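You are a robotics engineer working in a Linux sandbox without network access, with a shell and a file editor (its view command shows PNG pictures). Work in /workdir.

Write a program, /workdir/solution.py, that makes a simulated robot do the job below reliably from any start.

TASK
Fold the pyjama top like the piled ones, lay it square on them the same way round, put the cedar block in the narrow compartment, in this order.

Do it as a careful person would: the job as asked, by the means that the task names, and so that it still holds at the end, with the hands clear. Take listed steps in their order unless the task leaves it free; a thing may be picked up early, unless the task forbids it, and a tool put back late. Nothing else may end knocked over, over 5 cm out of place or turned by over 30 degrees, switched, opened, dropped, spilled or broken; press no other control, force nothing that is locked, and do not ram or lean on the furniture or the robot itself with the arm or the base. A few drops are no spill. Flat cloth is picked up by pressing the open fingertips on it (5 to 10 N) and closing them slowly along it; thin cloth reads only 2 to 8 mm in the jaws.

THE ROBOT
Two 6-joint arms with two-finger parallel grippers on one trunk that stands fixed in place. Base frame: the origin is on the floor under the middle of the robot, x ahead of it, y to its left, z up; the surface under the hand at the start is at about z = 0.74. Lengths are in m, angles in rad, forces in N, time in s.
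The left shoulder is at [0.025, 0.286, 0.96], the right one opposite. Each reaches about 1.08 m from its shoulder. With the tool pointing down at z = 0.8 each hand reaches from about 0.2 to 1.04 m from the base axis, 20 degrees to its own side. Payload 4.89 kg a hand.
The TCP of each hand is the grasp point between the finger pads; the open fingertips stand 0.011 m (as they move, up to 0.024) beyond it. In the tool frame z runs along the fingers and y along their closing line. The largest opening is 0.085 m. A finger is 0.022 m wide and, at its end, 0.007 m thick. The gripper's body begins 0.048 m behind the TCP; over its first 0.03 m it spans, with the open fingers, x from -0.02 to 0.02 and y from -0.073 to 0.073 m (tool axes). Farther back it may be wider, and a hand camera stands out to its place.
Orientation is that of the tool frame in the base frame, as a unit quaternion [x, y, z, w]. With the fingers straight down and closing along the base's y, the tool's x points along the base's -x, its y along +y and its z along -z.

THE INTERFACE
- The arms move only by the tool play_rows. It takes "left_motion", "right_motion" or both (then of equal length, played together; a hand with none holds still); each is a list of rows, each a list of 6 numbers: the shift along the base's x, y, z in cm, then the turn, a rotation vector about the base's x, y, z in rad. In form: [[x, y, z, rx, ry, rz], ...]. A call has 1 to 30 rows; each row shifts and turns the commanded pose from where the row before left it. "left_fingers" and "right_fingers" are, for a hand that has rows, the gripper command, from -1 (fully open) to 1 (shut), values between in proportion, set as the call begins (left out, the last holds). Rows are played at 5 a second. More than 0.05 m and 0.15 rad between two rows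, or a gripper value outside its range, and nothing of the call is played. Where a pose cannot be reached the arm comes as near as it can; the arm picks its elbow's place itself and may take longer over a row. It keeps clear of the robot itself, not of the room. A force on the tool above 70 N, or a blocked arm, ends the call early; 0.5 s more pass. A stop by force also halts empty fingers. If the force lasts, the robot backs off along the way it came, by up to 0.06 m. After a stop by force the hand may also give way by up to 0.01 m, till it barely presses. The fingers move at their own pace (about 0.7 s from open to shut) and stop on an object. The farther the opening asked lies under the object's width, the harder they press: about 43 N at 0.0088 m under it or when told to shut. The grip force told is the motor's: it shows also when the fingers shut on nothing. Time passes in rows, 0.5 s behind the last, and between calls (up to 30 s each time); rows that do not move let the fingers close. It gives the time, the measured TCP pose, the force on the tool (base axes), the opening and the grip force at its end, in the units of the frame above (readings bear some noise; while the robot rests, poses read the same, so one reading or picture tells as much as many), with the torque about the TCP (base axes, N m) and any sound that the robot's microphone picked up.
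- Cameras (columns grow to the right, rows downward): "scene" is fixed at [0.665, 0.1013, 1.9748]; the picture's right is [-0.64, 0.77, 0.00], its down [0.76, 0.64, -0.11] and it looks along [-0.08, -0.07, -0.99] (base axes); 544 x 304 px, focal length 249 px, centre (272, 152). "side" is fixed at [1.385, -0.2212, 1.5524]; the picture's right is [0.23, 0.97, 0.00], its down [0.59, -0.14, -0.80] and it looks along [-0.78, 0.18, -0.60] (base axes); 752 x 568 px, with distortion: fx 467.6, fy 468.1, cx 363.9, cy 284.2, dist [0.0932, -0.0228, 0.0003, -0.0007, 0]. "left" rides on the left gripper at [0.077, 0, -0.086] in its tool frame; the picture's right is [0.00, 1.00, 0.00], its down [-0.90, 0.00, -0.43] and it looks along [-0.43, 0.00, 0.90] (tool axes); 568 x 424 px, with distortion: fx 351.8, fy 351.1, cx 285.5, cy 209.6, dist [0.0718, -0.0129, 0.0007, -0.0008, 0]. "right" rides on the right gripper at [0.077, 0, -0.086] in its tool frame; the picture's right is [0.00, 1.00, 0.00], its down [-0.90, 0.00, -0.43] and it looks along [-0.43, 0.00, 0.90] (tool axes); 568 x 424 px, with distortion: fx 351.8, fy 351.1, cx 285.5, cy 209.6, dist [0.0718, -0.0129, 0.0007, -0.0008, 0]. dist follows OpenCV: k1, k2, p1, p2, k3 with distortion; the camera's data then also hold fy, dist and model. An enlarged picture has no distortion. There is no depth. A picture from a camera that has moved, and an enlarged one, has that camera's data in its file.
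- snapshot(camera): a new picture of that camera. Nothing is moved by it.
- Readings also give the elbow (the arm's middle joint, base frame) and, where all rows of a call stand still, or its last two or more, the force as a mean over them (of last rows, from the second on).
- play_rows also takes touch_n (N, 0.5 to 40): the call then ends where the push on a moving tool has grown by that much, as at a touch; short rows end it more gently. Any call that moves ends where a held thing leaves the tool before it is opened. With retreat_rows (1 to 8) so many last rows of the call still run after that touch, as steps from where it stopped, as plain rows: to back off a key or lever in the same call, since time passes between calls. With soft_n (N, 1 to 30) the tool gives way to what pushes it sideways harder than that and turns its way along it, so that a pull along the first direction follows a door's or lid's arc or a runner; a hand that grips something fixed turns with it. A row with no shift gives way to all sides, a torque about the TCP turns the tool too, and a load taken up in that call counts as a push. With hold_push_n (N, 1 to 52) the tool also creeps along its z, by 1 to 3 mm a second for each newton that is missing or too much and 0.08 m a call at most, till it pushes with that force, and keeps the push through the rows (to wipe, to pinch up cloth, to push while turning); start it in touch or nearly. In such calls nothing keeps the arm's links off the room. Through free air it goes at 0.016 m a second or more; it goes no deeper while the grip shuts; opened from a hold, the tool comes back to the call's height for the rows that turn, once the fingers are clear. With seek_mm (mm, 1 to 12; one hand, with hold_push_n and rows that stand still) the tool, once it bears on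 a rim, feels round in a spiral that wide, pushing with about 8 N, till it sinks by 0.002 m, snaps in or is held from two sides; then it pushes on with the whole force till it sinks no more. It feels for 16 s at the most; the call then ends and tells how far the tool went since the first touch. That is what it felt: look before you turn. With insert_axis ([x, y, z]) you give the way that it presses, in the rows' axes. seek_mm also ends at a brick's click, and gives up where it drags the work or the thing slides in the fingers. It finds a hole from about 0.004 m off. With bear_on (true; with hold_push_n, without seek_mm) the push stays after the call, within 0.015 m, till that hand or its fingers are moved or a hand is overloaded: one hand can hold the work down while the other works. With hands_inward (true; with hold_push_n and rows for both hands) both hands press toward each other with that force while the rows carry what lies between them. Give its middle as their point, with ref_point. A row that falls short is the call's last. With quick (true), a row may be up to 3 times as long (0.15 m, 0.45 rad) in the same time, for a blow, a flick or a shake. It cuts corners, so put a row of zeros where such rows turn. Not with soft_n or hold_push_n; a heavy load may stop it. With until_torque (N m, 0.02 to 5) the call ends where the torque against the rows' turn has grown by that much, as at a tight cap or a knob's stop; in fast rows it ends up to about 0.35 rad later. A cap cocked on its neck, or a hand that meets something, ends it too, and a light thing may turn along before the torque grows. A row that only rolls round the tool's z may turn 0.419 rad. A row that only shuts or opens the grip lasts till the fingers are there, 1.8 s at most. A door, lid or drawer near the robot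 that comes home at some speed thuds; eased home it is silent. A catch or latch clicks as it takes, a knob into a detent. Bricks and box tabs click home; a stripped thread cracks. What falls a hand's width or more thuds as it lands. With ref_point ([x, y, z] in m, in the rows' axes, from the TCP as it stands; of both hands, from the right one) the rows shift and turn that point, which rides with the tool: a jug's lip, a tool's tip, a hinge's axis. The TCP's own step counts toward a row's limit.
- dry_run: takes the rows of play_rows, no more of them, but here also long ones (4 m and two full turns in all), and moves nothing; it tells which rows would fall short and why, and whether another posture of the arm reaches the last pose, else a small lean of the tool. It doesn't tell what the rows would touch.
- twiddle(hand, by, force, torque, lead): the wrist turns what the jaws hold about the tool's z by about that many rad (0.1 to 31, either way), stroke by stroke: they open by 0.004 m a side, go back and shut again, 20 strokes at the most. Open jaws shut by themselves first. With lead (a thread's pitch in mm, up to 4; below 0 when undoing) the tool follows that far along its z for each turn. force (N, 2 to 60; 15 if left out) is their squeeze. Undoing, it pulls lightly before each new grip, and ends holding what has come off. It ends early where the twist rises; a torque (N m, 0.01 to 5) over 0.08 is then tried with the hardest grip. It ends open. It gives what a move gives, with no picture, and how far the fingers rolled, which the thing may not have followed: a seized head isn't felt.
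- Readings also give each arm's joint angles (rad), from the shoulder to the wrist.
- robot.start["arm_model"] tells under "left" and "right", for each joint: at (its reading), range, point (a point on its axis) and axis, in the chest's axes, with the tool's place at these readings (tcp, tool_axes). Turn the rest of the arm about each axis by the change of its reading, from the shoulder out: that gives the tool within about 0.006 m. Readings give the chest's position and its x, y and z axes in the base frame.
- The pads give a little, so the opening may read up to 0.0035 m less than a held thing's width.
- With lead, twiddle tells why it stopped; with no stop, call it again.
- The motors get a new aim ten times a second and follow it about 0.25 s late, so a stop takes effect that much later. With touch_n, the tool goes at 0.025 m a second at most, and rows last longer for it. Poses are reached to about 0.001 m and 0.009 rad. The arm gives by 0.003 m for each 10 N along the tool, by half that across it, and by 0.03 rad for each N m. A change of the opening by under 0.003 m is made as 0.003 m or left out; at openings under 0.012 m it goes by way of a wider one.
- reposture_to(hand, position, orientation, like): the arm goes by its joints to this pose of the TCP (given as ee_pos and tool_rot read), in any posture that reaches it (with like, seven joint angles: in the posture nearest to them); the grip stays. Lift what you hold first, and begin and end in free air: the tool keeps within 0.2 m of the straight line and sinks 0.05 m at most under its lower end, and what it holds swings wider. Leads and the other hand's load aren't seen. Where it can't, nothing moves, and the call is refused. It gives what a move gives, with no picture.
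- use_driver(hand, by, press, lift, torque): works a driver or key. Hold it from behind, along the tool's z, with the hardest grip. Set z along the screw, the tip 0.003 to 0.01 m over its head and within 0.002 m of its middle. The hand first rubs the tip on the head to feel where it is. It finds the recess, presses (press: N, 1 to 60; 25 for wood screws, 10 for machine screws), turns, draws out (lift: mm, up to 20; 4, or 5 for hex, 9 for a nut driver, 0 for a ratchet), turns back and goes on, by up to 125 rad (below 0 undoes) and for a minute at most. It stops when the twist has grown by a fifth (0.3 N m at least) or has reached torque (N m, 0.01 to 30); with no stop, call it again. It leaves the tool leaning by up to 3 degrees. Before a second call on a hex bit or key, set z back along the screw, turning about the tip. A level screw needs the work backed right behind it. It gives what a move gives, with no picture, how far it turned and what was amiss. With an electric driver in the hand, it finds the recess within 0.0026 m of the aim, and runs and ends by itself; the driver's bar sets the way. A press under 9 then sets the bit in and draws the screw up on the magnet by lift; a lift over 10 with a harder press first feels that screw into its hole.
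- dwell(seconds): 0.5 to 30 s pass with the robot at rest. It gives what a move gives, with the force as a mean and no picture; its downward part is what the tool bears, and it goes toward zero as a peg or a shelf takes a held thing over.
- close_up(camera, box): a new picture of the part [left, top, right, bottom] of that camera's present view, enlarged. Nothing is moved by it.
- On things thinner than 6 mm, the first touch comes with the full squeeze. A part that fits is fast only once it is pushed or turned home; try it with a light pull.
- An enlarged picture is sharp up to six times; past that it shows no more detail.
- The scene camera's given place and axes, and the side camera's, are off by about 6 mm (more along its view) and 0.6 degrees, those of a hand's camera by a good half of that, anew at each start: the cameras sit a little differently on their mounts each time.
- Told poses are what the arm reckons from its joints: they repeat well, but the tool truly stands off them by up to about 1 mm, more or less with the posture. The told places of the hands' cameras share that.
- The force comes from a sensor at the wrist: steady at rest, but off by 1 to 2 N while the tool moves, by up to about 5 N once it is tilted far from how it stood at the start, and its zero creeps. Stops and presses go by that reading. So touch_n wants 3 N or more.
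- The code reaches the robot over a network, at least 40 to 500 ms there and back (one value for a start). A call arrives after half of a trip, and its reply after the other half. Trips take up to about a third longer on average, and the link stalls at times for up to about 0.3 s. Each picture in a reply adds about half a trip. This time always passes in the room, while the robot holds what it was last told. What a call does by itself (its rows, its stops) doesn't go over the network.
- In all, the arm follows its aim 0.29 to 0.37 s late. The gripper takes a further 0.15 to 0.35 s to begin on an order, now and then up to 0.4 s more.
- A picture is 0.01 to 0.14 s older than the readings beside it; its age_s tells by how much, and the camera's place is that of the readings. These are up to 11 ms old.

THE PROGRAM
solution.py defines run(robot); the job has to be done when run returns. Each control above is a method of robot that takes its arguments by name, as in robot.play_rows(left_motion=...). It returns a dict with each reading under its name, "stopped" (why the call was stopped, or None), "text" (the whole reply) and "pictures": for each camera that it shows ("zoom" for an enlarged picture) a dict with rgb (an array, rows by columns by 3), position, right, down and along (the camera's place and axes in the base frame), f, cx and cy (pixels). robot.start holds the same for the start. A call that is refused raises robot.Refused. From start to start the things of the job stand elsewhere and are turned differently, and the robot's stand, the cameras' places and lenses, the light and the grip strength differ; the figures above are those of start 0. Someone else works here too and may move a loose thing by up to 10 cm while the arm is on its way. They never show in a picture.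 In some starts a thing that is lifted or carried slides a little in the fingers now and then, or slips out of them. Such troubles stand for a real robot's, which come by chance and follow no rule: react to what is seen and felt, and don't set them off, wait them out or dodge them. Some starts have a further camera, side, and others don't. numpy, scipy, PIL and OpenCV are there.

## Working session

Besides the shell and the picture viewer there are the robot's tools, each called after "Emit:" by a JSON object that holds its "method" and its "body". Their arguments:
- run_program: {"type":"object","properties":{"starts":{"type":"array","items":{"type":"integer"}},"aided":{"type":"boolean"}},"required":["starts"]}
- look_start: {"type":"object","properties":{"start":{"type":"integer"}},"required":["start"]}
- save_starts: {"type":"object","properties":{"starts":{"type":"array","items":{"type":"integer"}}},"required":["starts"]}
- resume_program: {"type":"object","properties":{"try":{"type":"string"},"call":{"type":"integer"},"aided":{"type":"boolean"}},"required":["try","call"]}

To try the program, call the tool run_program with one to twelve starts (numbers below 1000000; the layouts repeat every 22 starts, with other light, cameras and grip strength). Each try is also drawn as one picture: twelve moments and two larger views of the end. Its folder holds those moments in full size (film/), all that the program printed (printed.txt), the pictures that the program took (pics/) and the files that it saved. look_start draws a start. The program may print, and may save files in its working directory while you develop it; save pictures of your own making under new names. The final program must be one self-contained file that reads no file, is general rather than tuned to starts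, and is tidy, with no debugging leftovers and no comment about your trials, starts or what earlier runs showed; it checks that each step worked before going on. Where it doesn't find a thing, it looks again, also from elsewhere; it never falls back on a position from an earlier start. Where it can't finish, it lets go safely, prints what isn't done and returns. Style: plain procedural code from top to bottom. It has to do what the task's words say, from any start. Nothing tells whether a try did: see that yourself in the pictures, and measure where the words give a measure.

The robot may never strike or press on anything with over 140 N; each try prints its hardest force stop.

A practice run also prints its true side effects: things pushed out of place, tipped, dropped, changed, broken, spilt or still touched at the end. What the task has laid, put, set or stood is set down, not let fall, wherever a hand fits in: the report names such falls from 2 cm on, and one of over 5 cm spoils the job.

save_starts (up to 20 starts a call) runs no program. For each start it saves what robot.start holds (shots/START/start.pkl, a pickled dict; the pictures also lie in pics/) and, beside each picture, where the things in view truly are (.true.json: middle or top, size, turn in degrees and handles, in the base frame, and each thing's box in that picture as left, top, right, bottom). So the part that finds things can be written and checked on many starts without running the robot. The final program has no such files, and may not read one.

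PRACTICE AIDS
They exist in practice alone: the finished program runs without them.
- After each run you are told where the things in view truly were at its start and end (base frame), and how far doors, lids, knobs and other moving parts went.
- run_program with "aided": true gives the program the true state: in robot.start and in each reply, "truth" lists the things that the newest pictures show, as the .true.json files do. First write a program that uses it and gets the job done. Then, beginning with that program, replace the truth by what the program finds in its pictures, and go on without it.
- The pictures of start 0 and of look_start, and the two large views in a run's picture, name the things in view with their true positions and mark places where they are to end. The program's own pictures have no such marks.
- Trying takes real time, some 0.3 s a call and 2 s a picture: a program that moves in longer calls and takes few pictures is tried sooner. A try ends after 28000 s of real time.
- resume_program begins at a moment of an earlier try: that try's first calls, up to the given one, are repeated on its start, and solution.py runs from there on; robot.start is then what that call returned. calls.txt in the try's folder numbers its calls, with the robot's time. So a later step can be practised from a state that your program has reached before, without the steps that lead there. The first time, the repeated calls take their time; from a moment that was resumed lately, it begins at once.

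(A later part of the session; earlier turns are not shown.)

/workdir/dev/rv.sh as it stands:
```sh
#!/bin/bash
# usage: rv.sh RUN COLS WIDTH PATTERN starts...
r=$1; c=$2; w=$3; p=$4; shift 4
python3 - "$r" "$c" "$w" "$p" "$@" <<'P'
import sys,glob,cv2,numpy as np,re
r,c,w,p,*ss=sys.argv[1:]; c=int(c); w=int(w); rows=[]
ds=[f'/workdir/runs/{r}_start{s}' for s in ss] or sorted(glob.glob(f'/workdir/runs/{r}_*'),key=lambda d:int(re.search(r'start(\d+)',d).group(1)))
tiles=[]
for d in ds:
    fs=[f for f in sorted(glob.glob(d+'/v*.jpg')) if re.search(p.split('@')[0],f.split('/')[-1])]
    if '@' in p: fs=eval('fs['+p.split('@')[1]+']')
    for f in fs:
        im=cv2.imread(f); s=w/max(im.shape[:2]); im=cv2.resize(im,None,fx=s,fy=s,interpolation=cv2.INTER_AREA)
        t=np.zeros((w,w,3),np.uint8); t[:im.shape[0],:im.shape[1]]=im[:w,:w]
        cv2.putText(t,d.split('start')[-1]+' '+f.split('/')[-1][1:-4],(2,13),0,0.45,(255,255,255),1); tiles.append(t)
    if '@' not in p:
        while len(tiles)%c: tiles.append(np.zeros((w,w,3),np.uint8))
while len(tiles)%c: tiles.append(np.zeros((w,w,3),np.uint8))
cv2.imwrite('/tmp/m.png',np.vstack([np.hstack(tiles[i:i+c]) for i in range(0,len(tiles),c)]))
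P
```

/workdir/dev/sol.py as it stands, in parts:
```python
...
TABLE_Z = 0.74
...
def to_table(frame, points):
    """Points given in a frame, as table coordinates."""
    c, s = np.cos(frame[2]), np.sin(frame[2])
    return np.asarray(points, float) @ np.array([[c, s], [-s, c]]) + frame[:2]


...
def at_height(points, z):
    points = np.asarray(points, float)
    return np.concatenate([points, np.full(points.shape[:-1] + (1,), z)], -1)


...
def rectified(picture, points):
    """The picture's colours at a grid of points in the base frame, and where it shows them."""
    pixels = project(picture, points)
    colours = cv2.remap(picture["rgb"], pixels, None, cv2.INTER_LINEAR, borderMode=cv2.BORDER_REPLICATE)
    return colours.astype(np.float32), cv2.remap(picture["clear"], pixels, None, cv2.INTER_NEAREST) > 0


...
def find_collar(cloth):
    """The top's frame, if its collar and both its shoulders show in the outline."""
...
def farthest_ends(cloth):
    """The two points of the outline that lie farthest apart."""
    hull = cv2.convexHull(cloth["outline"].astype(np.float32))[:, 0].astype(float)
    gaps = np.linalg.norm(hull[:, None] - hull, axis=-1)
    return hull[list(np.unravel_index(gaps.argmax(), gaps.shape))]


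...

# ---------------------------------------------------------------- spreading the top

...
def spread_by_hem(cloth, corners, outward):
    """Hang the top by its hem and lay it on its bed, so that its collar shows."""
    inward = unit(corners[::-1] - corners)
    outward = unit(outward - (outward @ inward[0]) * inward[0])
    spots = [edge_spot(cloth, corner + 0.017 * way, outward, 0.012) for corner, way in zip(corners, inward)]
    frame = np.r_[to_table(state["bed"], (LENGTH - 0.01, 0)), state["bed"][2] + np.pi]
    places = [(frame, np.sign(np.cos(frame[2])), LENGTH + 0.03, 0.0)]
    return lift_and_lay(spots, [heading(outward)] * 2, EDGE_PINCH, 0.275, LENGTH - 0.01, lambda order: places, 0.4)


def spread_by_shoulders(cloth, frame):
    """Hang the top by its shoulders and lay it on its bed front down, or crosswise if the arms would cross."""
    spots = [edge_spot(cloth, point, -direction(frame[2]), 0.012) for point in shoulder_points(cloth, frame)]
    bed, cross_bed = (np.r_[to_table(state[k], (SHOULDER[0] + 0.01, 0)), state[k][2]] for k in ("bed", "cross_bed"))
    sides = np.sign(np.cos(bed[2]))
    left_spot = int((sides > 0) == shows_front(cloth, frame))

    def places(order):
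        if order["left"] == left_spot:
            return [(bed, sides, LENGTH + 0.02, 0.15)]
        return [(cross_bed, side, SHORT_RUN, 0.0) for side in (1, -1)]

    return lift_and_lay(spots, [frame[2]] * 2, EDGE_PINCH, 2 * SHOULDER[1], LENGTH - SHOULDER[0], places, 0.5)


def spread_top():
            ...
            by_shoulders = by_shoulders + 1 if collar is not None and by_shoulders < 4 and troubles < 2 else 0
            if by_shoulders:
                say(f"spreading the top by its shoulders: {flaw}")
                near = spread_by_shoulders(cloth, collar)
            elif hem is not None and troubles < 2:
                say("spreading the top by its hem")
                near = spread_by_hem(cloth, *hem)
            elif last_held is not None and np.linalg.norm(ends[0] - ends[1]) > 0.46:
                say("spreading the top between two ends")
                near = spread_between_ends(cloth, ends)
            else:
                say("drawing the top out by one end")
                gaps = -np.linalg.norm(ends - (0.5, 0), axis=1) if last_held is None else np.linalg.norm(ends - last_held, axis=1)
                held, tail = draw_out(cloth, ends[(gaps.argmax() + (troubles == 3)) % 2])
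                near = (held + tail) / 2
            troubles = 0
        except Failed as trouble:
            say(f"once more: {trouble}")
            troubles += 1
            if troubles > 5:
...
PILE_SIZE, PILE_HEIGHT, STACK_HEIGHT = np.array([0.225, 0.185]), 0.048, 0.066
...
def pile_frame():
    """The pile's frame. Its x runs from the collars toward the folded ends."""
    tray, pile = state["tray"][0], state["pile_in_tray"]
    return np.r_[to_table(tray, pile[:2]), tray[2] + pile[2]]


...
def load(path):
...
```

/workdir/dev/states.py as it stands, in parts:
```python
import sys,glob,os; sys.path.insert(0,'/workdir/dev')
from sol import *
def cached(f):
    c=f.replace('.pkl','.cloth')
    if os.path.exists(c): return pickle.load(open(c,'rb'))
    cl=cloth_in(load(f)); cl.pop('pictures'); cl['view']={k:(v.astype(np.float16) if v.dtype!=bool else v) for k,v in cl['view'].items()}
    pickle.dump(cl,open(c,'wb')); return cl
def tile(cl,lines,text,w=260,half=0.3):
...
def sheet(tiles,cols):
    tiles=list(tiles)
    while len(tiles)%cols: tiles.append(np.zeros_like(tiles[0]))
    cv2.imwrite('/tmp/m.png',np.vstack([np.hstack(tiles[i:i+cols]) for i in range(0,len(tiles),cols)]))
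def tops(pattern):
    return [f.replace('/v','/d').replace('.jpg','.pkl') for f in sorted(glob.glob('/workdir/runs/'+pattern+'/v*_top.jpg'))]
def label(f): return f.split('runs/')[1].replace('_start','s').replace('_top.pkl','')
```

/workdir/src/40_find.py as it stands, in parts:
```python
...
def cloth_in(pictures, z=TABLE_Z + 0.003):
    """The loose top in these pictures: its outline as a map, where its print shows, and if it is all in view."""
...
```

```bash
cd /workdir; for s in 0 3 4 6 8 10 11 13 14 16 17 19; do echo "== $s"; grep -E "spreading|drawing|once more|not yet|folding|not done|on pile|packet|could|cannot|fetch" runs/017_start$s/log.txt | sed -e 's/^\[ *[0-9]* *//' -e 's/spreading the top //' -e 's/by its shoulders/SH/' -e 's/drawing the top out by one end/DRAW/' -e 's/between two ends/TWO/' -e 's/by its hem/HEM/' -e 's/\.[0-9]\]//' | cut -c1-100 | tr '\n' ';'; echo; done
```

```text
== 0
27 DRAW;58 DRAW;89 TWO;123 DRAW;159 TWO;188 HEM;217 SH: its front is up;248 DRAW;284 DRAW;319 TWO;348 not yet: the top would not lie flat;352 not done: the top is not lying folded on the pile;352 not done: the cedar block is not in the narrow compartment;
== 3
27 DRAW;88 DRAW;124 DRAW;161 DRAW;201 TWO;232 HEM;267 SH: it is not drawn out;302 HEM;333 SH: a sleeve is not spread;372 HEM;400 not yet: the top would not lie flat;403 not done: the top is not lying folded on the pile;403 not done: the cedar block is not in the narrow compartment;
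== 4
26 DRAW;55 DRAW;92 DRAW;124 DRAW;156 TWO;186 SH: its front is up;216 SH: a sleeve is not spread;245 HEM;277 SH: a sleeve is not spread;310 folding a side in;334 folding a side in;356 folding the hem up;379 packet 0.228 x 0.174 fill 0.945 {'top_z': 0.778, 'lies_open': 0.26};390 packet 0.227 x 0.175 fill 0.946 {'top_z': 0.778, 'lies_open': 0.26};429 on pile: beyond [0.0029 0.0234 0.0036 0.0125] print [-0.0004  0.0056] 1.07 [{'centre': [0.487, -;429 not yet: the top does not lie square on the pile;431 not done: the top is not lying folded on the pile;431 not done: the cedar block is not in the narrow compartment;
== 6
28 DRAW;65 DRAW;97 TWO;133 SH: its front is up;170 DRAW;206 TWO;240 SH: it is not drawn out;272 SH: a sleeve is not spread;307 SH: it is not drawn out;341 HEM;374 not yet: the top would not lie flat;377 not done: the top is not lying folded on the pile;377 not done: the cedar block is not in the narrow compartment;
== 8
38 the pile cannot be made out;76 the pile cannot be made out;80 not done: the top is not lying folded on the pile;80 not done: the cedar block is not in the narrow compartment;
== 10
28 DRAW;65 DRAW;98 DRAW;135 TWO;166 DRAW;202 TWO;236 SH: it is not drawn out;269 folding a side in;296 folding a side in;321 folding the hem up;350 packet 0.213 x 0.185 fill 0.935 {'top_z': 0.786, 'lies_open': 0.26};354 drawing the tray nearer;386 packet 0.213 x 0.185 fill 0.936 {'top_z': 0.786, 'lies_open': 0.26};428 on pile: beyond [0.0067 0.016  0.0109 0.0118] print [-0.0005  0.0069] 0.96 [{'centre': [0.765, 0;
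== 11
23 DRAW;54 DRAW;85 TWO;115 DRAW;148 DRAW;183 DRAW;217 TWO;246 DRAW;274 TWO;304 SH: its front is up;332 not yet: the top would not lie flat;335 not done: the top is not lying folded on the pile;335 not done: the cedar block is not in the narrow compartment;
== 13
25 DRAW;57 DRAW;92 DRAW;123 DRAW;152 DRAW;183 DRAW;215 TWO;247 HEM;275 DRAW;310 TWO;342 not yet: the top would not lie flat;345 not done: the top is not lying folded on the pile;345 not done: the cedar block is not in the narrow compartment;
== 14
28 DRAW;84 DRAW;112 once more: stopped in row 8 (right hand): the held thing left the tool; the commanded pose is no;117 DRAW;150 DRAW;185 TWO;222 DRAW;259 TWO;290 SH: its front is up;326 SH: it is not drawn out;361 folding a side in;387 folding a side in;416 folding the hem up;445 packet 0.215 x 0.191 fill 0.928 {'top_z': 0.782, 'lies_open': 0.26};449 drawing the tray nearer;484 packet 0.214 x 0.192 fill 0.924 {'top_z': 0.782, 'lies_open': 0.26};527 on pile: beyond [-0.0003  0.0149  0.0114  0.0084] print [-0.0145 -0.0026] 0.97 [{'centre': [0.70;
== 16
27 the pile cannot be made out;54 the pile cannot be made out;57 not done: the top is not lying folded on the pile;57 not done: the cedar block is not in the narrow compartment;
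== 17
32 DRAW;68 DRAW;106 TWO;142 SH: it is not drawn out;161 once more: a hand fell short of its goal;177 DRAW;210 TWO;242 SH: it is not drawn out;277 folding a side in;303 folding a side in;329 folding the hem up;353 packet 0.214 x 0.191 fill 0.946 {'top_z': 0.775, 'lies_open': 0.27};356 drawing the tray nearer;387 packet 0.214 x 0.191 fill 0.948 {'top_z': 0.775, 'lies_open': 0.27};426 on pile: beyond [0.0126 0.0106 0.009  0.011 ] print [-0.0075  0.0036] 0.82 [{'centre': [0.74, 0.;
== 19
41 DRAW;80 DRAW;115 DRAW;155 DRAW;190 TWO;226 HEM;263 SH: its front is up;300 DRAW;338 SH: its front is up;375 SH: its front is up;410 not yet: the top would not lie flat;415 not done: the top is not lying folded on the pile;415 not done: the cedar block is not in the narrow compartment;
```

```bash
cd /workdir; dev/rv.sh 017 10 170 '_top@:10' 0 3 6 11 13 19; grep -E "pressed|pinched|lifted|top:" runs/017_start13/log.txt | cut -c1-150 | head -40
```

```text
[  37  25.0] top: 0.241 long, 0.027 m2, collar 7.6 {'top_z': 0.864, 'lies_open': 0.19}
[  93  33.2] pressed r z0.9 w32.0 F[-0.3, 0.6, 5.5]
[ 117  36.3] pinched r z1.6 w4.7 F[0.8, 1.4, 7.3]
[ 132  37.9] lifted r z13.7 w4.7 F[-0.1, 0.5, -1.1]
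[ 258  57.2] top: 0.433 long, 0.056 m2, collar 4.7 {'top_z': 0.798, 'lies_open': 0.38}
[ 273  67.9] pressed r z0.0 w32.5 F[-0.6, -0.3, 6.1]
[ 309  73.3] pinched r z0.9 w3.5 F[1.3, 0.2, 7.4]
[ 323  75.0] lifted r z12.5 w3.5 F[0.1, 0.1, 0.6]
[ 420  92.7] top: 0.450 long, 0.050 m2, collar 5.0 {'top_z': 0.78, 'lies_open': 0.36}
[ 439 101.4] pressed l z-0.4 w32.5 F[-0.5, 0.6, 3.9]
[ 452 103.3] pinched l z0.5 w4.0 F[-0.1, 0.5, 7.2]
[ 462 104.9] lifted l z12.0 w4.0 F[0.1, -0.1, 0.0]
[ 569 123.0] top: 0.455 long, 0.045 m2, collar 6.0 {'top_z': 0.795, 'lies_open': 0.31}
[ 585 131.7] pressed l z4.0 w32.0 F[-0.2, 0.7, 4.3]
[ 601 134.3] pinched l z4.0 w1.5 F[-0.4, -0.9, 8.0]
[ 618 136.1] lifted l z16.7 w1.5 F[0.4, 0.3, -0.2]
[ 767 152.2] top: 0.455 long, 0.044 m2, collar 6.0 {'top_z': 0.79, 'lies_open': 0.31}
[ 787 161.7] pressed r z3.6 w32.0 F[0.1, 0.0, 5.3]
[ 806 164.1] pinched r z4.4 w6.5 F[1.9, -0.1, 7.3]
[ 818 165.7] lifted r z15.8 w6.0 F[-0.1, -0.2, -0.8]
[ 931 183.4] top: 0.460 long, 0.054 m2, collar 5.9 {'top_z': 0.795, 'lies_open': 0.37}
[ 948 191.7] pressed l z1.1 w32.5 F[-0.4, 0.2, 4.2]
[ 985 198.0] pinched l z1.6 w5.5 F[0.6, 0.5, 7.0]
[ 994 199.7] lifted l z13.4 w2.0 F[0.1, -0.1, -0.2]
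[1066 215.4] top: 0.470 long, 0.049 m2, collar 5.9 {'top_z': 0.79, 'lies_open': 0.34}
[1090 222.9] pressed l z0.7 w32.5 F[0.3, 0.1, 1.3] r z-0.2 w32.0 F[-0.1, -0.4, 7.5]
[1145 229.1] pinched l z0.6 w3.5 F[-1.0, 0.0, 8.1] r z0.7 w4.7 F[0.7, -0.7, 7.2]
[1158 230.7] lifted l z13.3 w3.2 F[0.0, -0.3, -0.5] r z13.4 w4.7 F[0.4, -0.1, -0.4]
[1264 247.6] top: 0.495 long, 0.074 m2, collar 4.1 {'top_z': 0.775, 'lies_open': 0.51}
[1284 254.2] pressed l z2.4 w24.5 F[-0.1, -0.3, 4.3] r z2.0 w24.5 F[-0.5, 0.2, 8.2]
[1298 256.0] pinched l z2.1 w2.0 F[-1.0, -1.5, 6.6] r z2.4 w2.5 F[-0.3, 0.8, 7.7]
[1313 257.6] lifted l z14.6 w2.0 F[0.3, -0.3, -0.3] r z14.3 w2.5 F[0.5, 0.4, 0.5]
[1434 275.6] top: 0.467 long, 0.082 m2, collar 5.1 {'top_z': 0.773, 'lies_open': 0.55}
[1453 284.1] pressed l z-0.3 w32.0 F[-0.2, 0.2, 3.2]
[1490 290.3] pinched l z0.4 w4.5 F[0.7, 0.7, 5.9]
[1498 291.9] lifted l z13.0 w4.5 F[0.3, 0.2, -0.4]
[1581 310.7] top: 0.478 long, 0.049 m2, collar 6.3 {'top_z': 0.782, 'lies_open': 0.34}
[1610 319.3] pressed l z-0.4 w32.8 F[-0.7, -0.1, 7.9] r z2.2 w32.5 F[-0.2, 0.0, 4.7]
[1747 325.5] pinched l z0.6 w4.0 F[-1.8, 0.4, 7.8] r z3.4 w4.5 F[1.7, 0.4, 5.4]
[1777 327.8] lifted l z12.6 w4.0 F[0.0, 0.2, -0.4] r z15.5 w2.5 F[0.5, 0.9, -0.6]
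```

View /tmp/m.png

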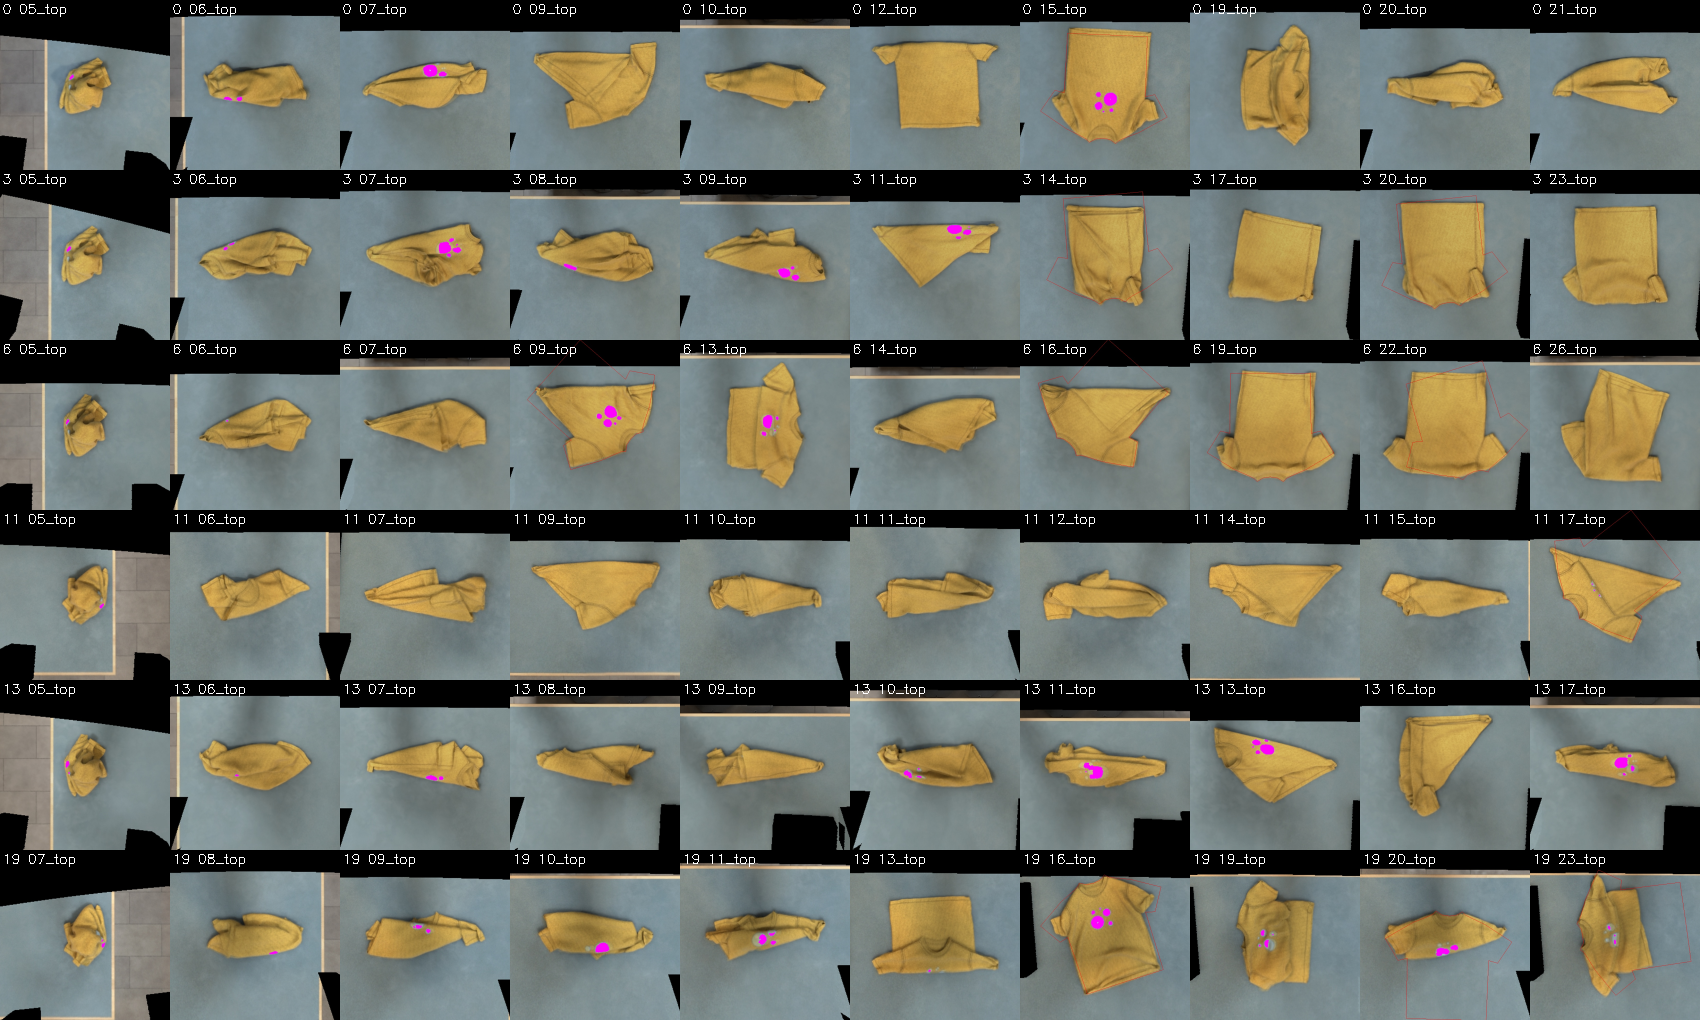

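```bash
cd /workdir; for s in 0 1 2 3 4 5 7 8 9 11 12 15; do echo "== $s $(grep -E "spreading|drawing|once more|folding a" runs/015_start$s/log.txt | sed -e 's/^\[ *[0-9]* *//' -e 's/spreading the top //' -e 's/by its shoulders/SH/' -e 's/drawing the top out by one end/DRAW/' -e 's/between two ends/TWO/' -e 's/by its hem/HEM/' -e 's/^[0-9.]*\] //' | cut -c1-40 | tr '\n' ';')"; done; dev/rv.sh 017 12 145 '_top|_stack' 4 10 14 17
```

```text
== 0 DRAW;DRAW;TWO;SH: its front is up;folding a side in;folding a side in;once more: stopped in row 6 (left hand):;
== 1 DRAW;DRAW;DRAW;TWO;DRAW;TWO;DRAW;TWO;SH: it is not drawn out;folding anew: the top would not lie flat;
== 2 DRAW;DRAW;TWO;SH: it is not drawn out;SH: it is not on its bed;SH: it is not on its bed;folding anew: the top would not lie flat;
== 3 DRAW;once more: the fingers hold no cloth;DRAW;DRAW;DRAW;DRAW;TWO;DRAW;TWO;SH: its front is up;once more: no cloth where it was expecte;folding anew: the top would not lie flat;
== 4 DRAW;DRAW;DRAW;TWO;SH: its front is up;folding a side in;folding a side in;folding anew: the fingers hold no cloth;
== 5 DRAW;DRAW;DRAW;TWO;DRAW;TWO;SH: it is not drawn out;once more: stopped in row 6 (right hand);DRAW;DRAW;folding anew: the top would not lie flat;
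== 7 DRAW;DRAW;SH: its front is up;once more: no cloth where it was expecte;DRAW;TWO;SH: its front is up;SH: it is not drawn out;folding a side in;folding a side in;
== 8 DRAW;DRAW;TWO;DRAW;TWO;SH: its front is up;SH: it is not drawn out;SH: its hem is not spread;SH: a sleeve is not spread;once more: stopped in row 20 (left hand);folding anew: the top would not lie flat;
== 9 DRAW;DRAW;TWO;HEM;once more: a hand fell short of its goal;SH: it is not drawn out;HEM;once more: a hand fell short of its goal;SH: it is not on its bed;folding anew: the top would not lie flat;once more: a finger met something beside;
== 11 DRAW;DRAW;TWO;SH: it is not drawn out;SH: its front is up;once more: stopped in row 4 (right hand);DRAW;TWO;SH: its front is up;once more: stopped in row 4 (left hand):;DRAW;folding anew: the top would not lie flat;
== 12 DRAW;DRAW;TWO;SH: it is not drawn out;once more: stopped in row 4 (right hand);SH: it is not drawn out;HEM;once more: a hand fell short of its goal;folding anew: a hand fell short of its g;
== 15 DRAW;once more: the fingers hold no cloth;DRAW;DRAW;TWO;SH: its front is up;SH: it lies askew;DRAW;TWO;SH: it is not drawn out;folding anew: the top would not lie flat;
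```

View /tmp/m.png

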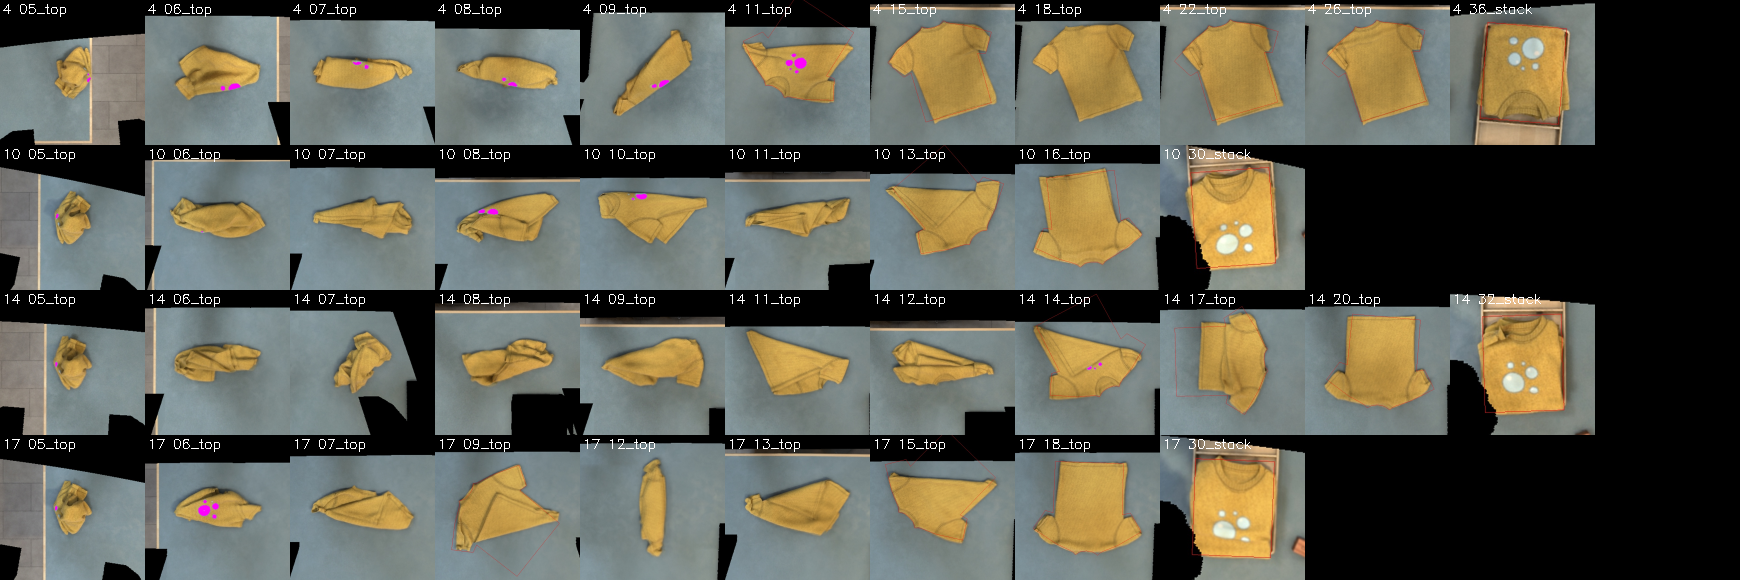

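```bash
cd /workdir; grep -h "on pile" runs/017_start{4,10,14,17}/log.txt | cut -c1-520; cat > dev/v_stack.py <<'E'
import sys,glob; sys.path.insert(0,'/workdir/dev')
from states import *
tiles=[]
W=int(sys.argv[2]); n=int(sys.argv[3])
for f in sorted(glob.glob('/workdir/runs/%s/d*_stack.pkl'%sys.argv[1])):
    pics=load(f); pile=pile_frame()
    for k,p in enumerate(pics[:n]):
        g=np.stack(np.meshgrid(np.linspace(-0.15,0.15,W),np.linspace(-0.15,0.15,W),indexing='ij'),-1)
        c,sh=rectified(p,at_height(to_table(pile,g),TABLE_Z+0.06).astype(np.float32))
        im=np.ascontiguousarray(np.clip(c[...,::-1],0,255).astype(np.uint8))
        if k==0:
            a=((np.array([-1,1])[:,None]*PILE_SIZE/2+0.15)/0.3*W).astype(int)
            for x in a[:,0]:
                for y in a[:,1]: cv2.drawMarker(im,(int(y),int(x)),(255,0,0),0,9)
            cv2.putText(im,f.split('runs/')[1][:-10],(2,12),0,0.45,(255,255,255),1)
        tiles.append(im)
sheet(tiles,int(sys.argv[4]))
E
python3 dev/v_stack.py '017*' 280 3 6
```

```text
[2232 429.2] on pile: beyond [0.0029 0.0234 0.0036 0.0125] print [-0.0004  0.0056] 1.07 [{'centre': [0.487, -0.381, 0.8], 'corners': [[0.385, -0.461, 0.801], [0.571, -0.493, 0.794], [0.585, -0.273, 0.797], [0.397, -0.291, 0.802]], 'top_z': 0.822, 'own_corners': [[0.591, -0.319, 0.796], [0.578, -0.463, 0.798], [0.552, -0.372, 0.801], [0.493, -0.409, 0.8]], 'lies_open': 0.29, 'neck': [0.597, -0.385, 0.789]}] [{'centre': [0.504, -0.378, 0.777], 'size': [0.189, 0.229, 0.021], 'yaw': -94.0, 'tilt': 0, 'foot_top_z': [0.7
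[2232 428.4] on pile: beyond [0.0067 0.016  0.0109 0.0118] print [-0.0005  0.0069] 0.96 [{'centre': [0.765, 0.287, 0.799], 'corners': [[0.867, 0.214, 0.802], [0.851, 0.382, 0.811], [0.647, 0.372, 0.793], [0.689, 0.171, 0.79]], 'top_z': 0.824, 'own_corners': [[0.675, 0.21, 0.794], [0.681, 0.336, 0.796], [0.723, 0.239, 0.795], [0.731, 0.323, 0.798]], 'lies_open': 0.28, 'neck': [0.653, 0.276, 0.789]}] [{'centre': [0.746, 0.282, 0.777], 'size': [0.189, 0.229, 0.021], 'yaw': 95.0, 'tilt': 0, 'foot_top_z': [0.767, 0.788]
[2379 527.5] on pile: beyond [-0.0003  0.0149  0.0114  0.0084] print [-0.0145 -0.0026] 0.97 [{'centre': [0.702, 0.375, 0.8], 'corners': [[0.798, 0.282, 0.799], [0.791, 0.476, 0.805], [0.581, 0.453, 0.794], [0.616, 0.284, 0.807]], 'top_z': 0.832, 'own_corners': [[0.623, 0.306, 0.793], [0.61, 0.441, 0.795], [0.702, 0.349, 0.802], [0.647, 0.411, 0.804]], 'lies_open': 0.28, 'neck': [0.586, 0.372, 0.79]}] [{'centre': [0.681, 0.376, 0.777], 'size': [0.189, 0.229, 0.021], 'yaw': 92.0, 'tilt': 0, 'foot_top_z': [0.767, 0.78
[2174 426.5] on pile: beyond [0.0126 0.0106 0.009  0.011 ] print [-0.0075  0.0036] 0.82 [{'centre': [0.74, 0.338, 0.799], 'corners': [[0.838, 0.425, 0.815], [0.646, 0.437, 0.801], [0.618, 0.256, 0.798], [0.832, 0.245, 0.812]], 'top_z': 0.821, 'own_corners': [[0.66, 0.26, 0.798], [0.646, 0.401, 0.793], [0.715, 0.304, 0.796], [0.691, 0.383, 0.801]], 'lies_open': 0.29, 'neck': [0.619, 0.354, 0.789]}] [{'centre': [0.722, 0.337, 0.777], 'size': [0.189, 0.229, 0.021], 'yaw': 89.0, 'tilt': 0, 'foot_top_z': [0.767, 0.788]}
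```

View /tmp/m.png

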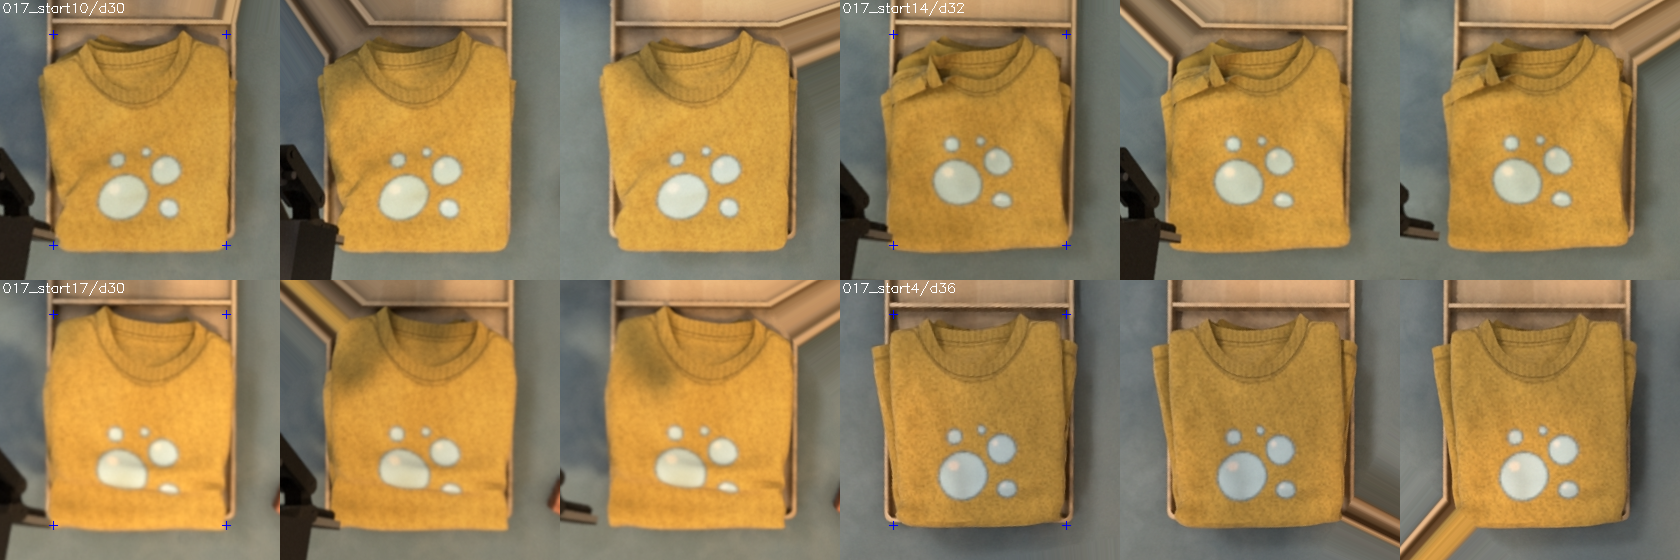

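```bash
cd /workdir; dev/rv.sh 017 8 215 '_top|_fold|carry|done@-8:' 14 17 4; grep -hE "widths|down|lean|body" runs/017_start{4,10,14,17}/log.txt | cut -c1-170; for s in 4 10 14 17; do grep -A3 "laying the top" runs/017_start$s/log.txt | grep -c grips; grep -A6 "laying the top" runs/017_start$s/log.txt | grep -E "pinched|lifted"; done
```

```text
[ 929 186.8] body [ 0.126   0.2251  0.3385 -0.2241] cuffs [ 0.1202  0.2277  0.0846 -0.2565] skew 0.096 cover 0.516
[1078 216.9] body [ 0.4345  0.1461  0.4274 -0.1461] cuffs [ 0.1438  0.2192  0.0951 -0.2452] skew 0.070 cover 1.000
[1379 277.9] body [ 0.4473  0.1542  0.4388 -0.1542] cuffs [ 0.0899  0.1938  0.0762 -0.2008] skew 0.043 cover 1.000
[1530 310.6] body [ 0.4388  0.1536  0.4342 -0.1536] cuffs [ 0.1346  0.224   0.076  -0.2083] skew 0.010 cover 1.000
[1664 334.8] widths [0.0841] [0.0918]
[1912 356.4] widths [0.0835 0.082 ] [0.0885 0.0853]
[2201 413.4] down l z62.5 w5.6 F[0.9, -1.9, 2.2] r z61.5 w4.0 F[1.2, 0.3, 1.2]
[2201 413.4] lean [0.004001491500467644, 0.002829769697388062]
[1245 236.2] body [ 0.4193  0.2138  0.1574 -0.2179] cuffs [ 0.0926  0.2545  0.1482 -0.2226] skew -0.077 cover 0.625
[1426 269.5] body [ 0.4405  0.149   0.4178 -0.149 ] cuffs [ 0.1188  0.2428  0.0986 -0.2521] skew 0.084 cover 1.000
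[1573 296.2] widths [0.0862] [0.0931]
[1808 321.1] widths [0.0866 0.0813] [0.0941 0.0885]
[2185 410.5] down l z62.8 w6.1 F[-2.0, -1.1, 1.4] r z63.9 w6.4 F[-0.7, 0.9, 2.9]
[2185 410.5] lean [0.0040015775995183335, 0.4453546675028016]
[1394 290.6] body [ 0.4163  0.1732  0.1244 -0.1749] cuffs [ 0.0969  0.2551  0.081  -0.2008] skew -0.019 cover 0.614
[1576 326.5] body [ 0.3034  0.1493  0.3097 -0.1522] cuffs [ 0.1007  0.2468  0.1056 -0.2031] skew -0.084 cover 0.744
[1850 361.2] body [ 0.4133  0.1511  0.4243 -0.1511] cuffs [ 0.093   0.2451  0.1232 -0.2319] skew 0.052 cover 1.000
[1956 387.9] widths [0.0857] [0.0969]
[2062 416.4] widths [0.0865 0.0866] [0.0996 0.0908]
[2338 509.1] down l z62.8 w7.2 F[-0.8, -2.1, 2.0] r z62.3 w6.8 F[-0.1, 2.0, 1.3]
[2338 509.1] lean [0.0020001733558882863, 0.4808223967611108]
[ 674 142.4] body [ 0.3877  0.1957  0.1815 -0.1957] cuffs [ 0.1072  0.2489  0.1366 -0.2238] skew -0.028 cover 0.658
[1262 242.3] body [ 0.1175  0.1891  0.3968 -0.1891] cuffs [ 0.1033  0.1936  0.0977 -0.2522] skew 0.022 cover 0.576
[1457 277.8] body [ 0.4136  0.1481  0.4286 -0.1481] cuffs [ 0.0937  0.2446  0.1159 -0.2402] skew -0.047 cover 1.000
[1578 303.3] widths [0.0926] [0.1048]
[1844 329.2] widths [0.0951 0.0799] [0.108  0.0851]
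[2137 411.0] down l z63.2 w6.0 F[-0.4, -0.2, 3.1] r z62.4 w5.2 F[-0.4, 0.5, 1.0]
[2137 411.0] lean [0.002828510095655804, 0.4789639179203975]
1
[2049 399.3] pinched l z6.8 w6.0 F[0.3, -1.2, 6.6] r z5.6 w4.8 F[1.1, 0.1, 6.8]
[2069 400.8] lifted l z19.4 w6.0 F[0.1, -1.2, -0.2] r z16.9 w4.4 F[-0.6, 0.1, -1.1]
1
[2064 396.4] pinched l z6.6 w6.4 F[-0.1, -0.4, 7.8] r z6.9 w6.7 F[0.0, -0.3, 6.9]
[2079 398.1] lifted l z17.6 w6.1 F[-0.8, -0.2, -1.1] r z19.1 w6.4 F[0.5, 0.0, -0.5]
1
[2248 494.7] pinched l z7.9 w7.6 F[1.3, 0.0, 6.6] r z7.2 w7.2 F[1.0, 0.6, 5.6]
[2258 496.4] lifted l z20.3 w7.2 F[0.5, -0.3, 0.3] r z19.4 w7.2 F[0.1, 0.0, 0.2]
1
[2026 397.6] pinched l z7.0 w6.4 F[1.2, 1.5, 6.9] r z5.9 w5.6 F[0.5, -0.3, 7.2]
[2041 399.3] lifted l z18.9 w6.0 F[0.8, -1.0, 0.1] r z17.6 w5.2 F[0.1, 0.0, -0.1]
```

View /tmp/m.png

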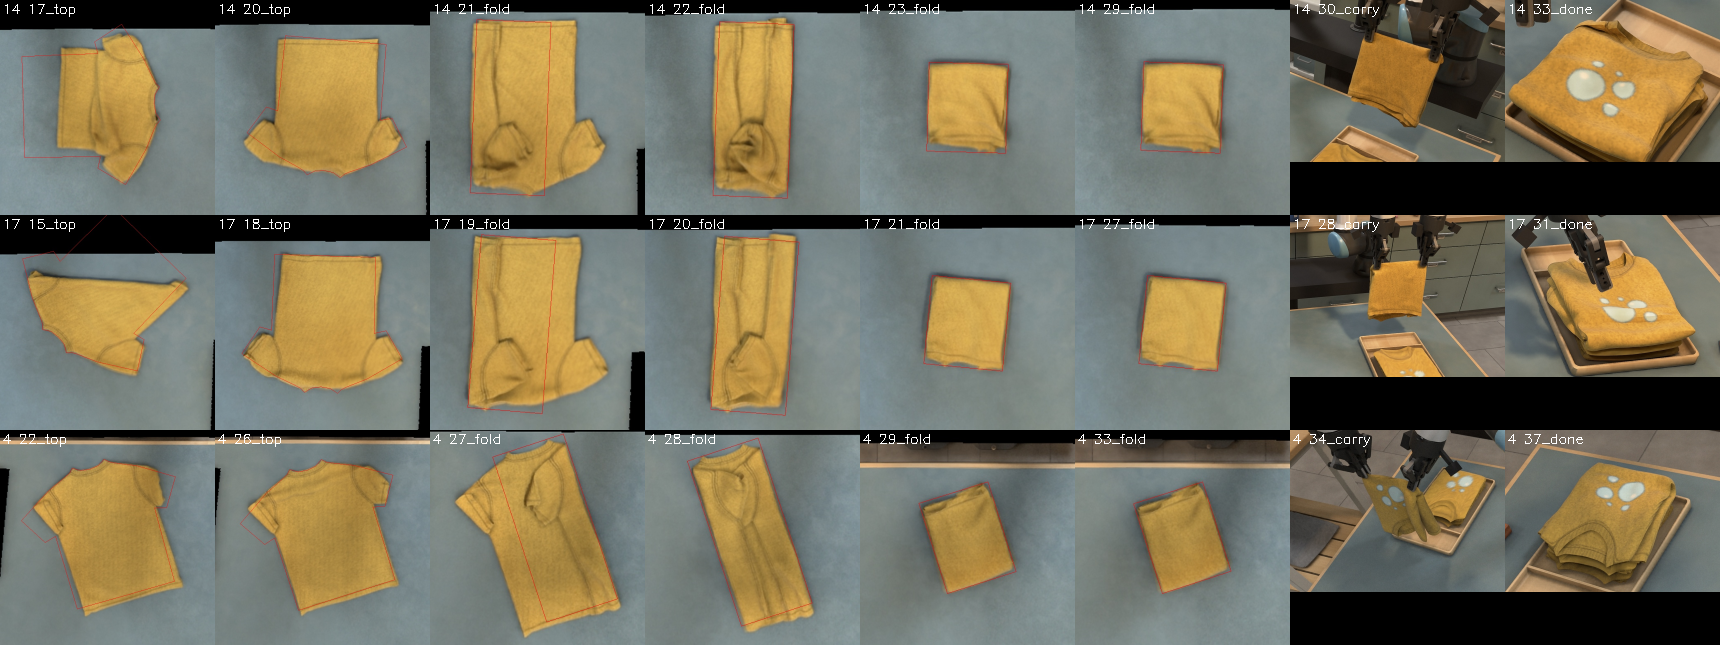

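```bash
cd /workdir; python3 - <<'E'
import sys; sys.path.insert(0,'/workdir/dev')
from states import *
tiles=[]
for f in ['14/d20','14/d21','14/d22','6/d19','6/d22','6/d13','4/d15','4/d26','19/d19','0/d19']:
    s,d=f.split('/'); pics=load('/workdir/runs/017_start%s/%s_top.pkl'%(s,d)); cl=cloth_in(pics)
    c=(cl['points'].min(0)+cl['points'].max(0))/2; W=340
    g=np.stack(np.meshgrid(np.linspace(-0.27,0.27,W),np.linspace(-0.27,0.27,W),indexing='ij'),-1)+c
    p=max(pics,key=lambda p:rectified(p,at_height(g,TABLE_Z+0.004).astype(np.float32))[1].mean())
    im=np.ascontiguousarray(np.clip(rectified(p,at_height(g,TABLE_Z+0.004).astype(np.float32))[0][...,::-1],0,255).astype(np.uint8))
    cv2.putText(im,f,(2,12),0,0.45,(255,255,255),1); tiles.append(im)
sheet(tiles,5)
E
grep -E "body|top:" runs/017_start6/log.txt | cut -c1-170 | tail -12
```

```text
[ 406  97.9] top: 0.480 long, 0.057 m2, collar 4.2 {'top_z': 0.793, 'lies_open': 0.39}
[ 642 133.2] top: 0.466 long, 0.094 m2, collar 0.9 {'top_z': 0.771, 'lies_open': 0.63}
[ 642 133.2] body [ 0.4289  0.0107  0.432  -0.0038] cuffs [ 0.1689  0.2005  0.0377 -0.2312] skew 0.231 cover 0.733
[ 806 170.4] top: 0.482 long, 0.100 m2, collar 3.8 {'top_z': 0.768, 'lies_open': 0.68}
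[ 956 206.6] top: 0.477 long, 0.061 m2, collar 5.7 {'top_z': 0.785, 'lies_open': 0.42}
[1158 240.1] top: 0.503 long, 0.099 m2, collar 0.0 {'top_z': 0.779, 'lies_open': 0.67}
[1158 240.1] body [ 0.1485  0.2078  0.4082 -0.2043] cuffs [ 0.1345  0.2149  0.0913 -0.2555] skew 0.113 cover 0.640
[1322 272.5] top: 0.506 long, 0.134 m2, collar -1.0 {'top_z': 0.772, 'lies_open': 0.9}
[1322 272.5] body [ 0.4194  0.1401  0.4334 -0.1401] cuffs [ 0.1098  0.2153  0.1223 -0.2375] skew -0.079 cover 1.000
[1502 307.9] top: 0.507 long, 0.135 m2, collar 2.5 {'top_z': 0.767, 'lies_open': 0.89}
[1502 307.9] body [ 0.4495  0.1381  0.3776 -0.1381] cuffs [ 0.172   0.3234  0.0548 -0.139 ] skew -0.043 cover 0.911
[1761 341.6] top: 0.491 long, 0.123 m2, collar 3.4 {'top_z': 0.77, 'lies_open': 0.81}
```

View /tmp/m.png

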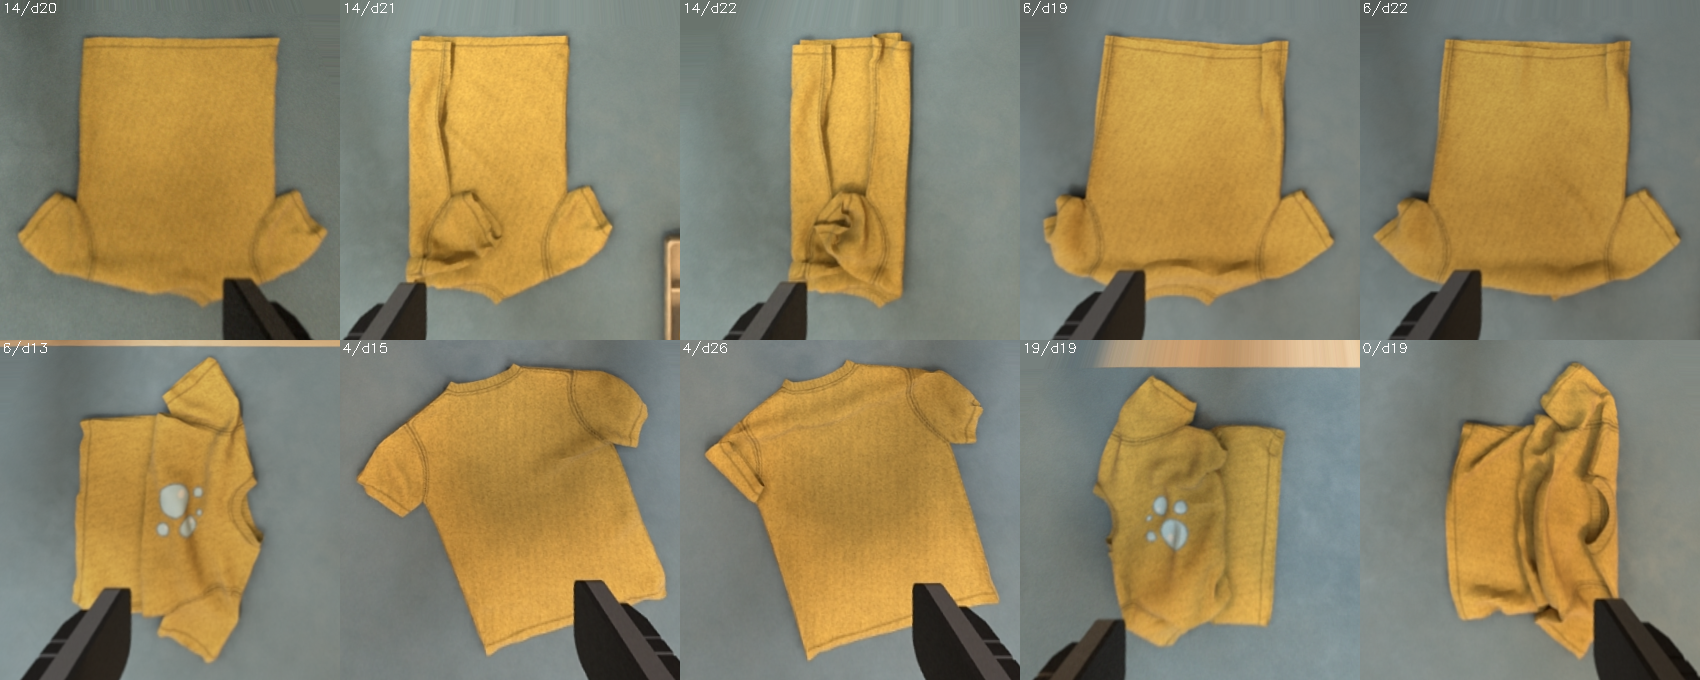

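```bash
cd /workdir; cat > dev/v_after.py <<'E'
import sys,re; sys.path.insert(0,'/workdir/dev')
from states import *
def rounds(d):
    """[(file, action taken there)]"""
    fs=tops(d); acts=[]
    for l in open('/workdir/runs/%s/log.txt'%d):
        if '] top:' in l: acts.append('?')
        elif acts and acts[-1]=='?':
            for k,n in (('by its shoulders','SH'),('drawing the top out','DRAW'),('two ends','TWO'),('by its hem','HEM'),('folding a side','FOLD'),('smoothing','TUG')):
                if k in l: acts[-1]=n
    return list(zip(fs,acts))
def after(pattern,act):
    out=[]
    for d in sorted(glob.glob('/workdir/runs/'+pattern)):
        r=rounds(d.split('/')[-1])
        out+=[(r[k][0],r[k+1][0],r[k+1][1]) for k in range(len(r)-1) if r[k][1]==act]
    return out
if __name__=='__main__':
    tiles=[]; ok=0
    for before,f,nxt in after('01[57]*','TWO'):
        cl=cached(f); c=find_collar(cl)
        if c is not None: ok+=1; continue
        b=cached(before); e=farthest_ends(b)
        tiles.append(tile(b,[e],label(before)+'\n%.3f %.3f'%(np.linalg.norm(e[0]-e[1]),b['area']),170))
        e=farthest_ends(cl); tiles.append(tile(cl,[],'%.3f %.3f m%.1f'%(np.linalg.norm(e[0]-e[1]),cl['area'],1000*cl['misfit']),170))
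    print(ok,len(tiles)//2); sheet(tiles,10)
E
python3 dev/v_after.py
```

```text
23 13
```

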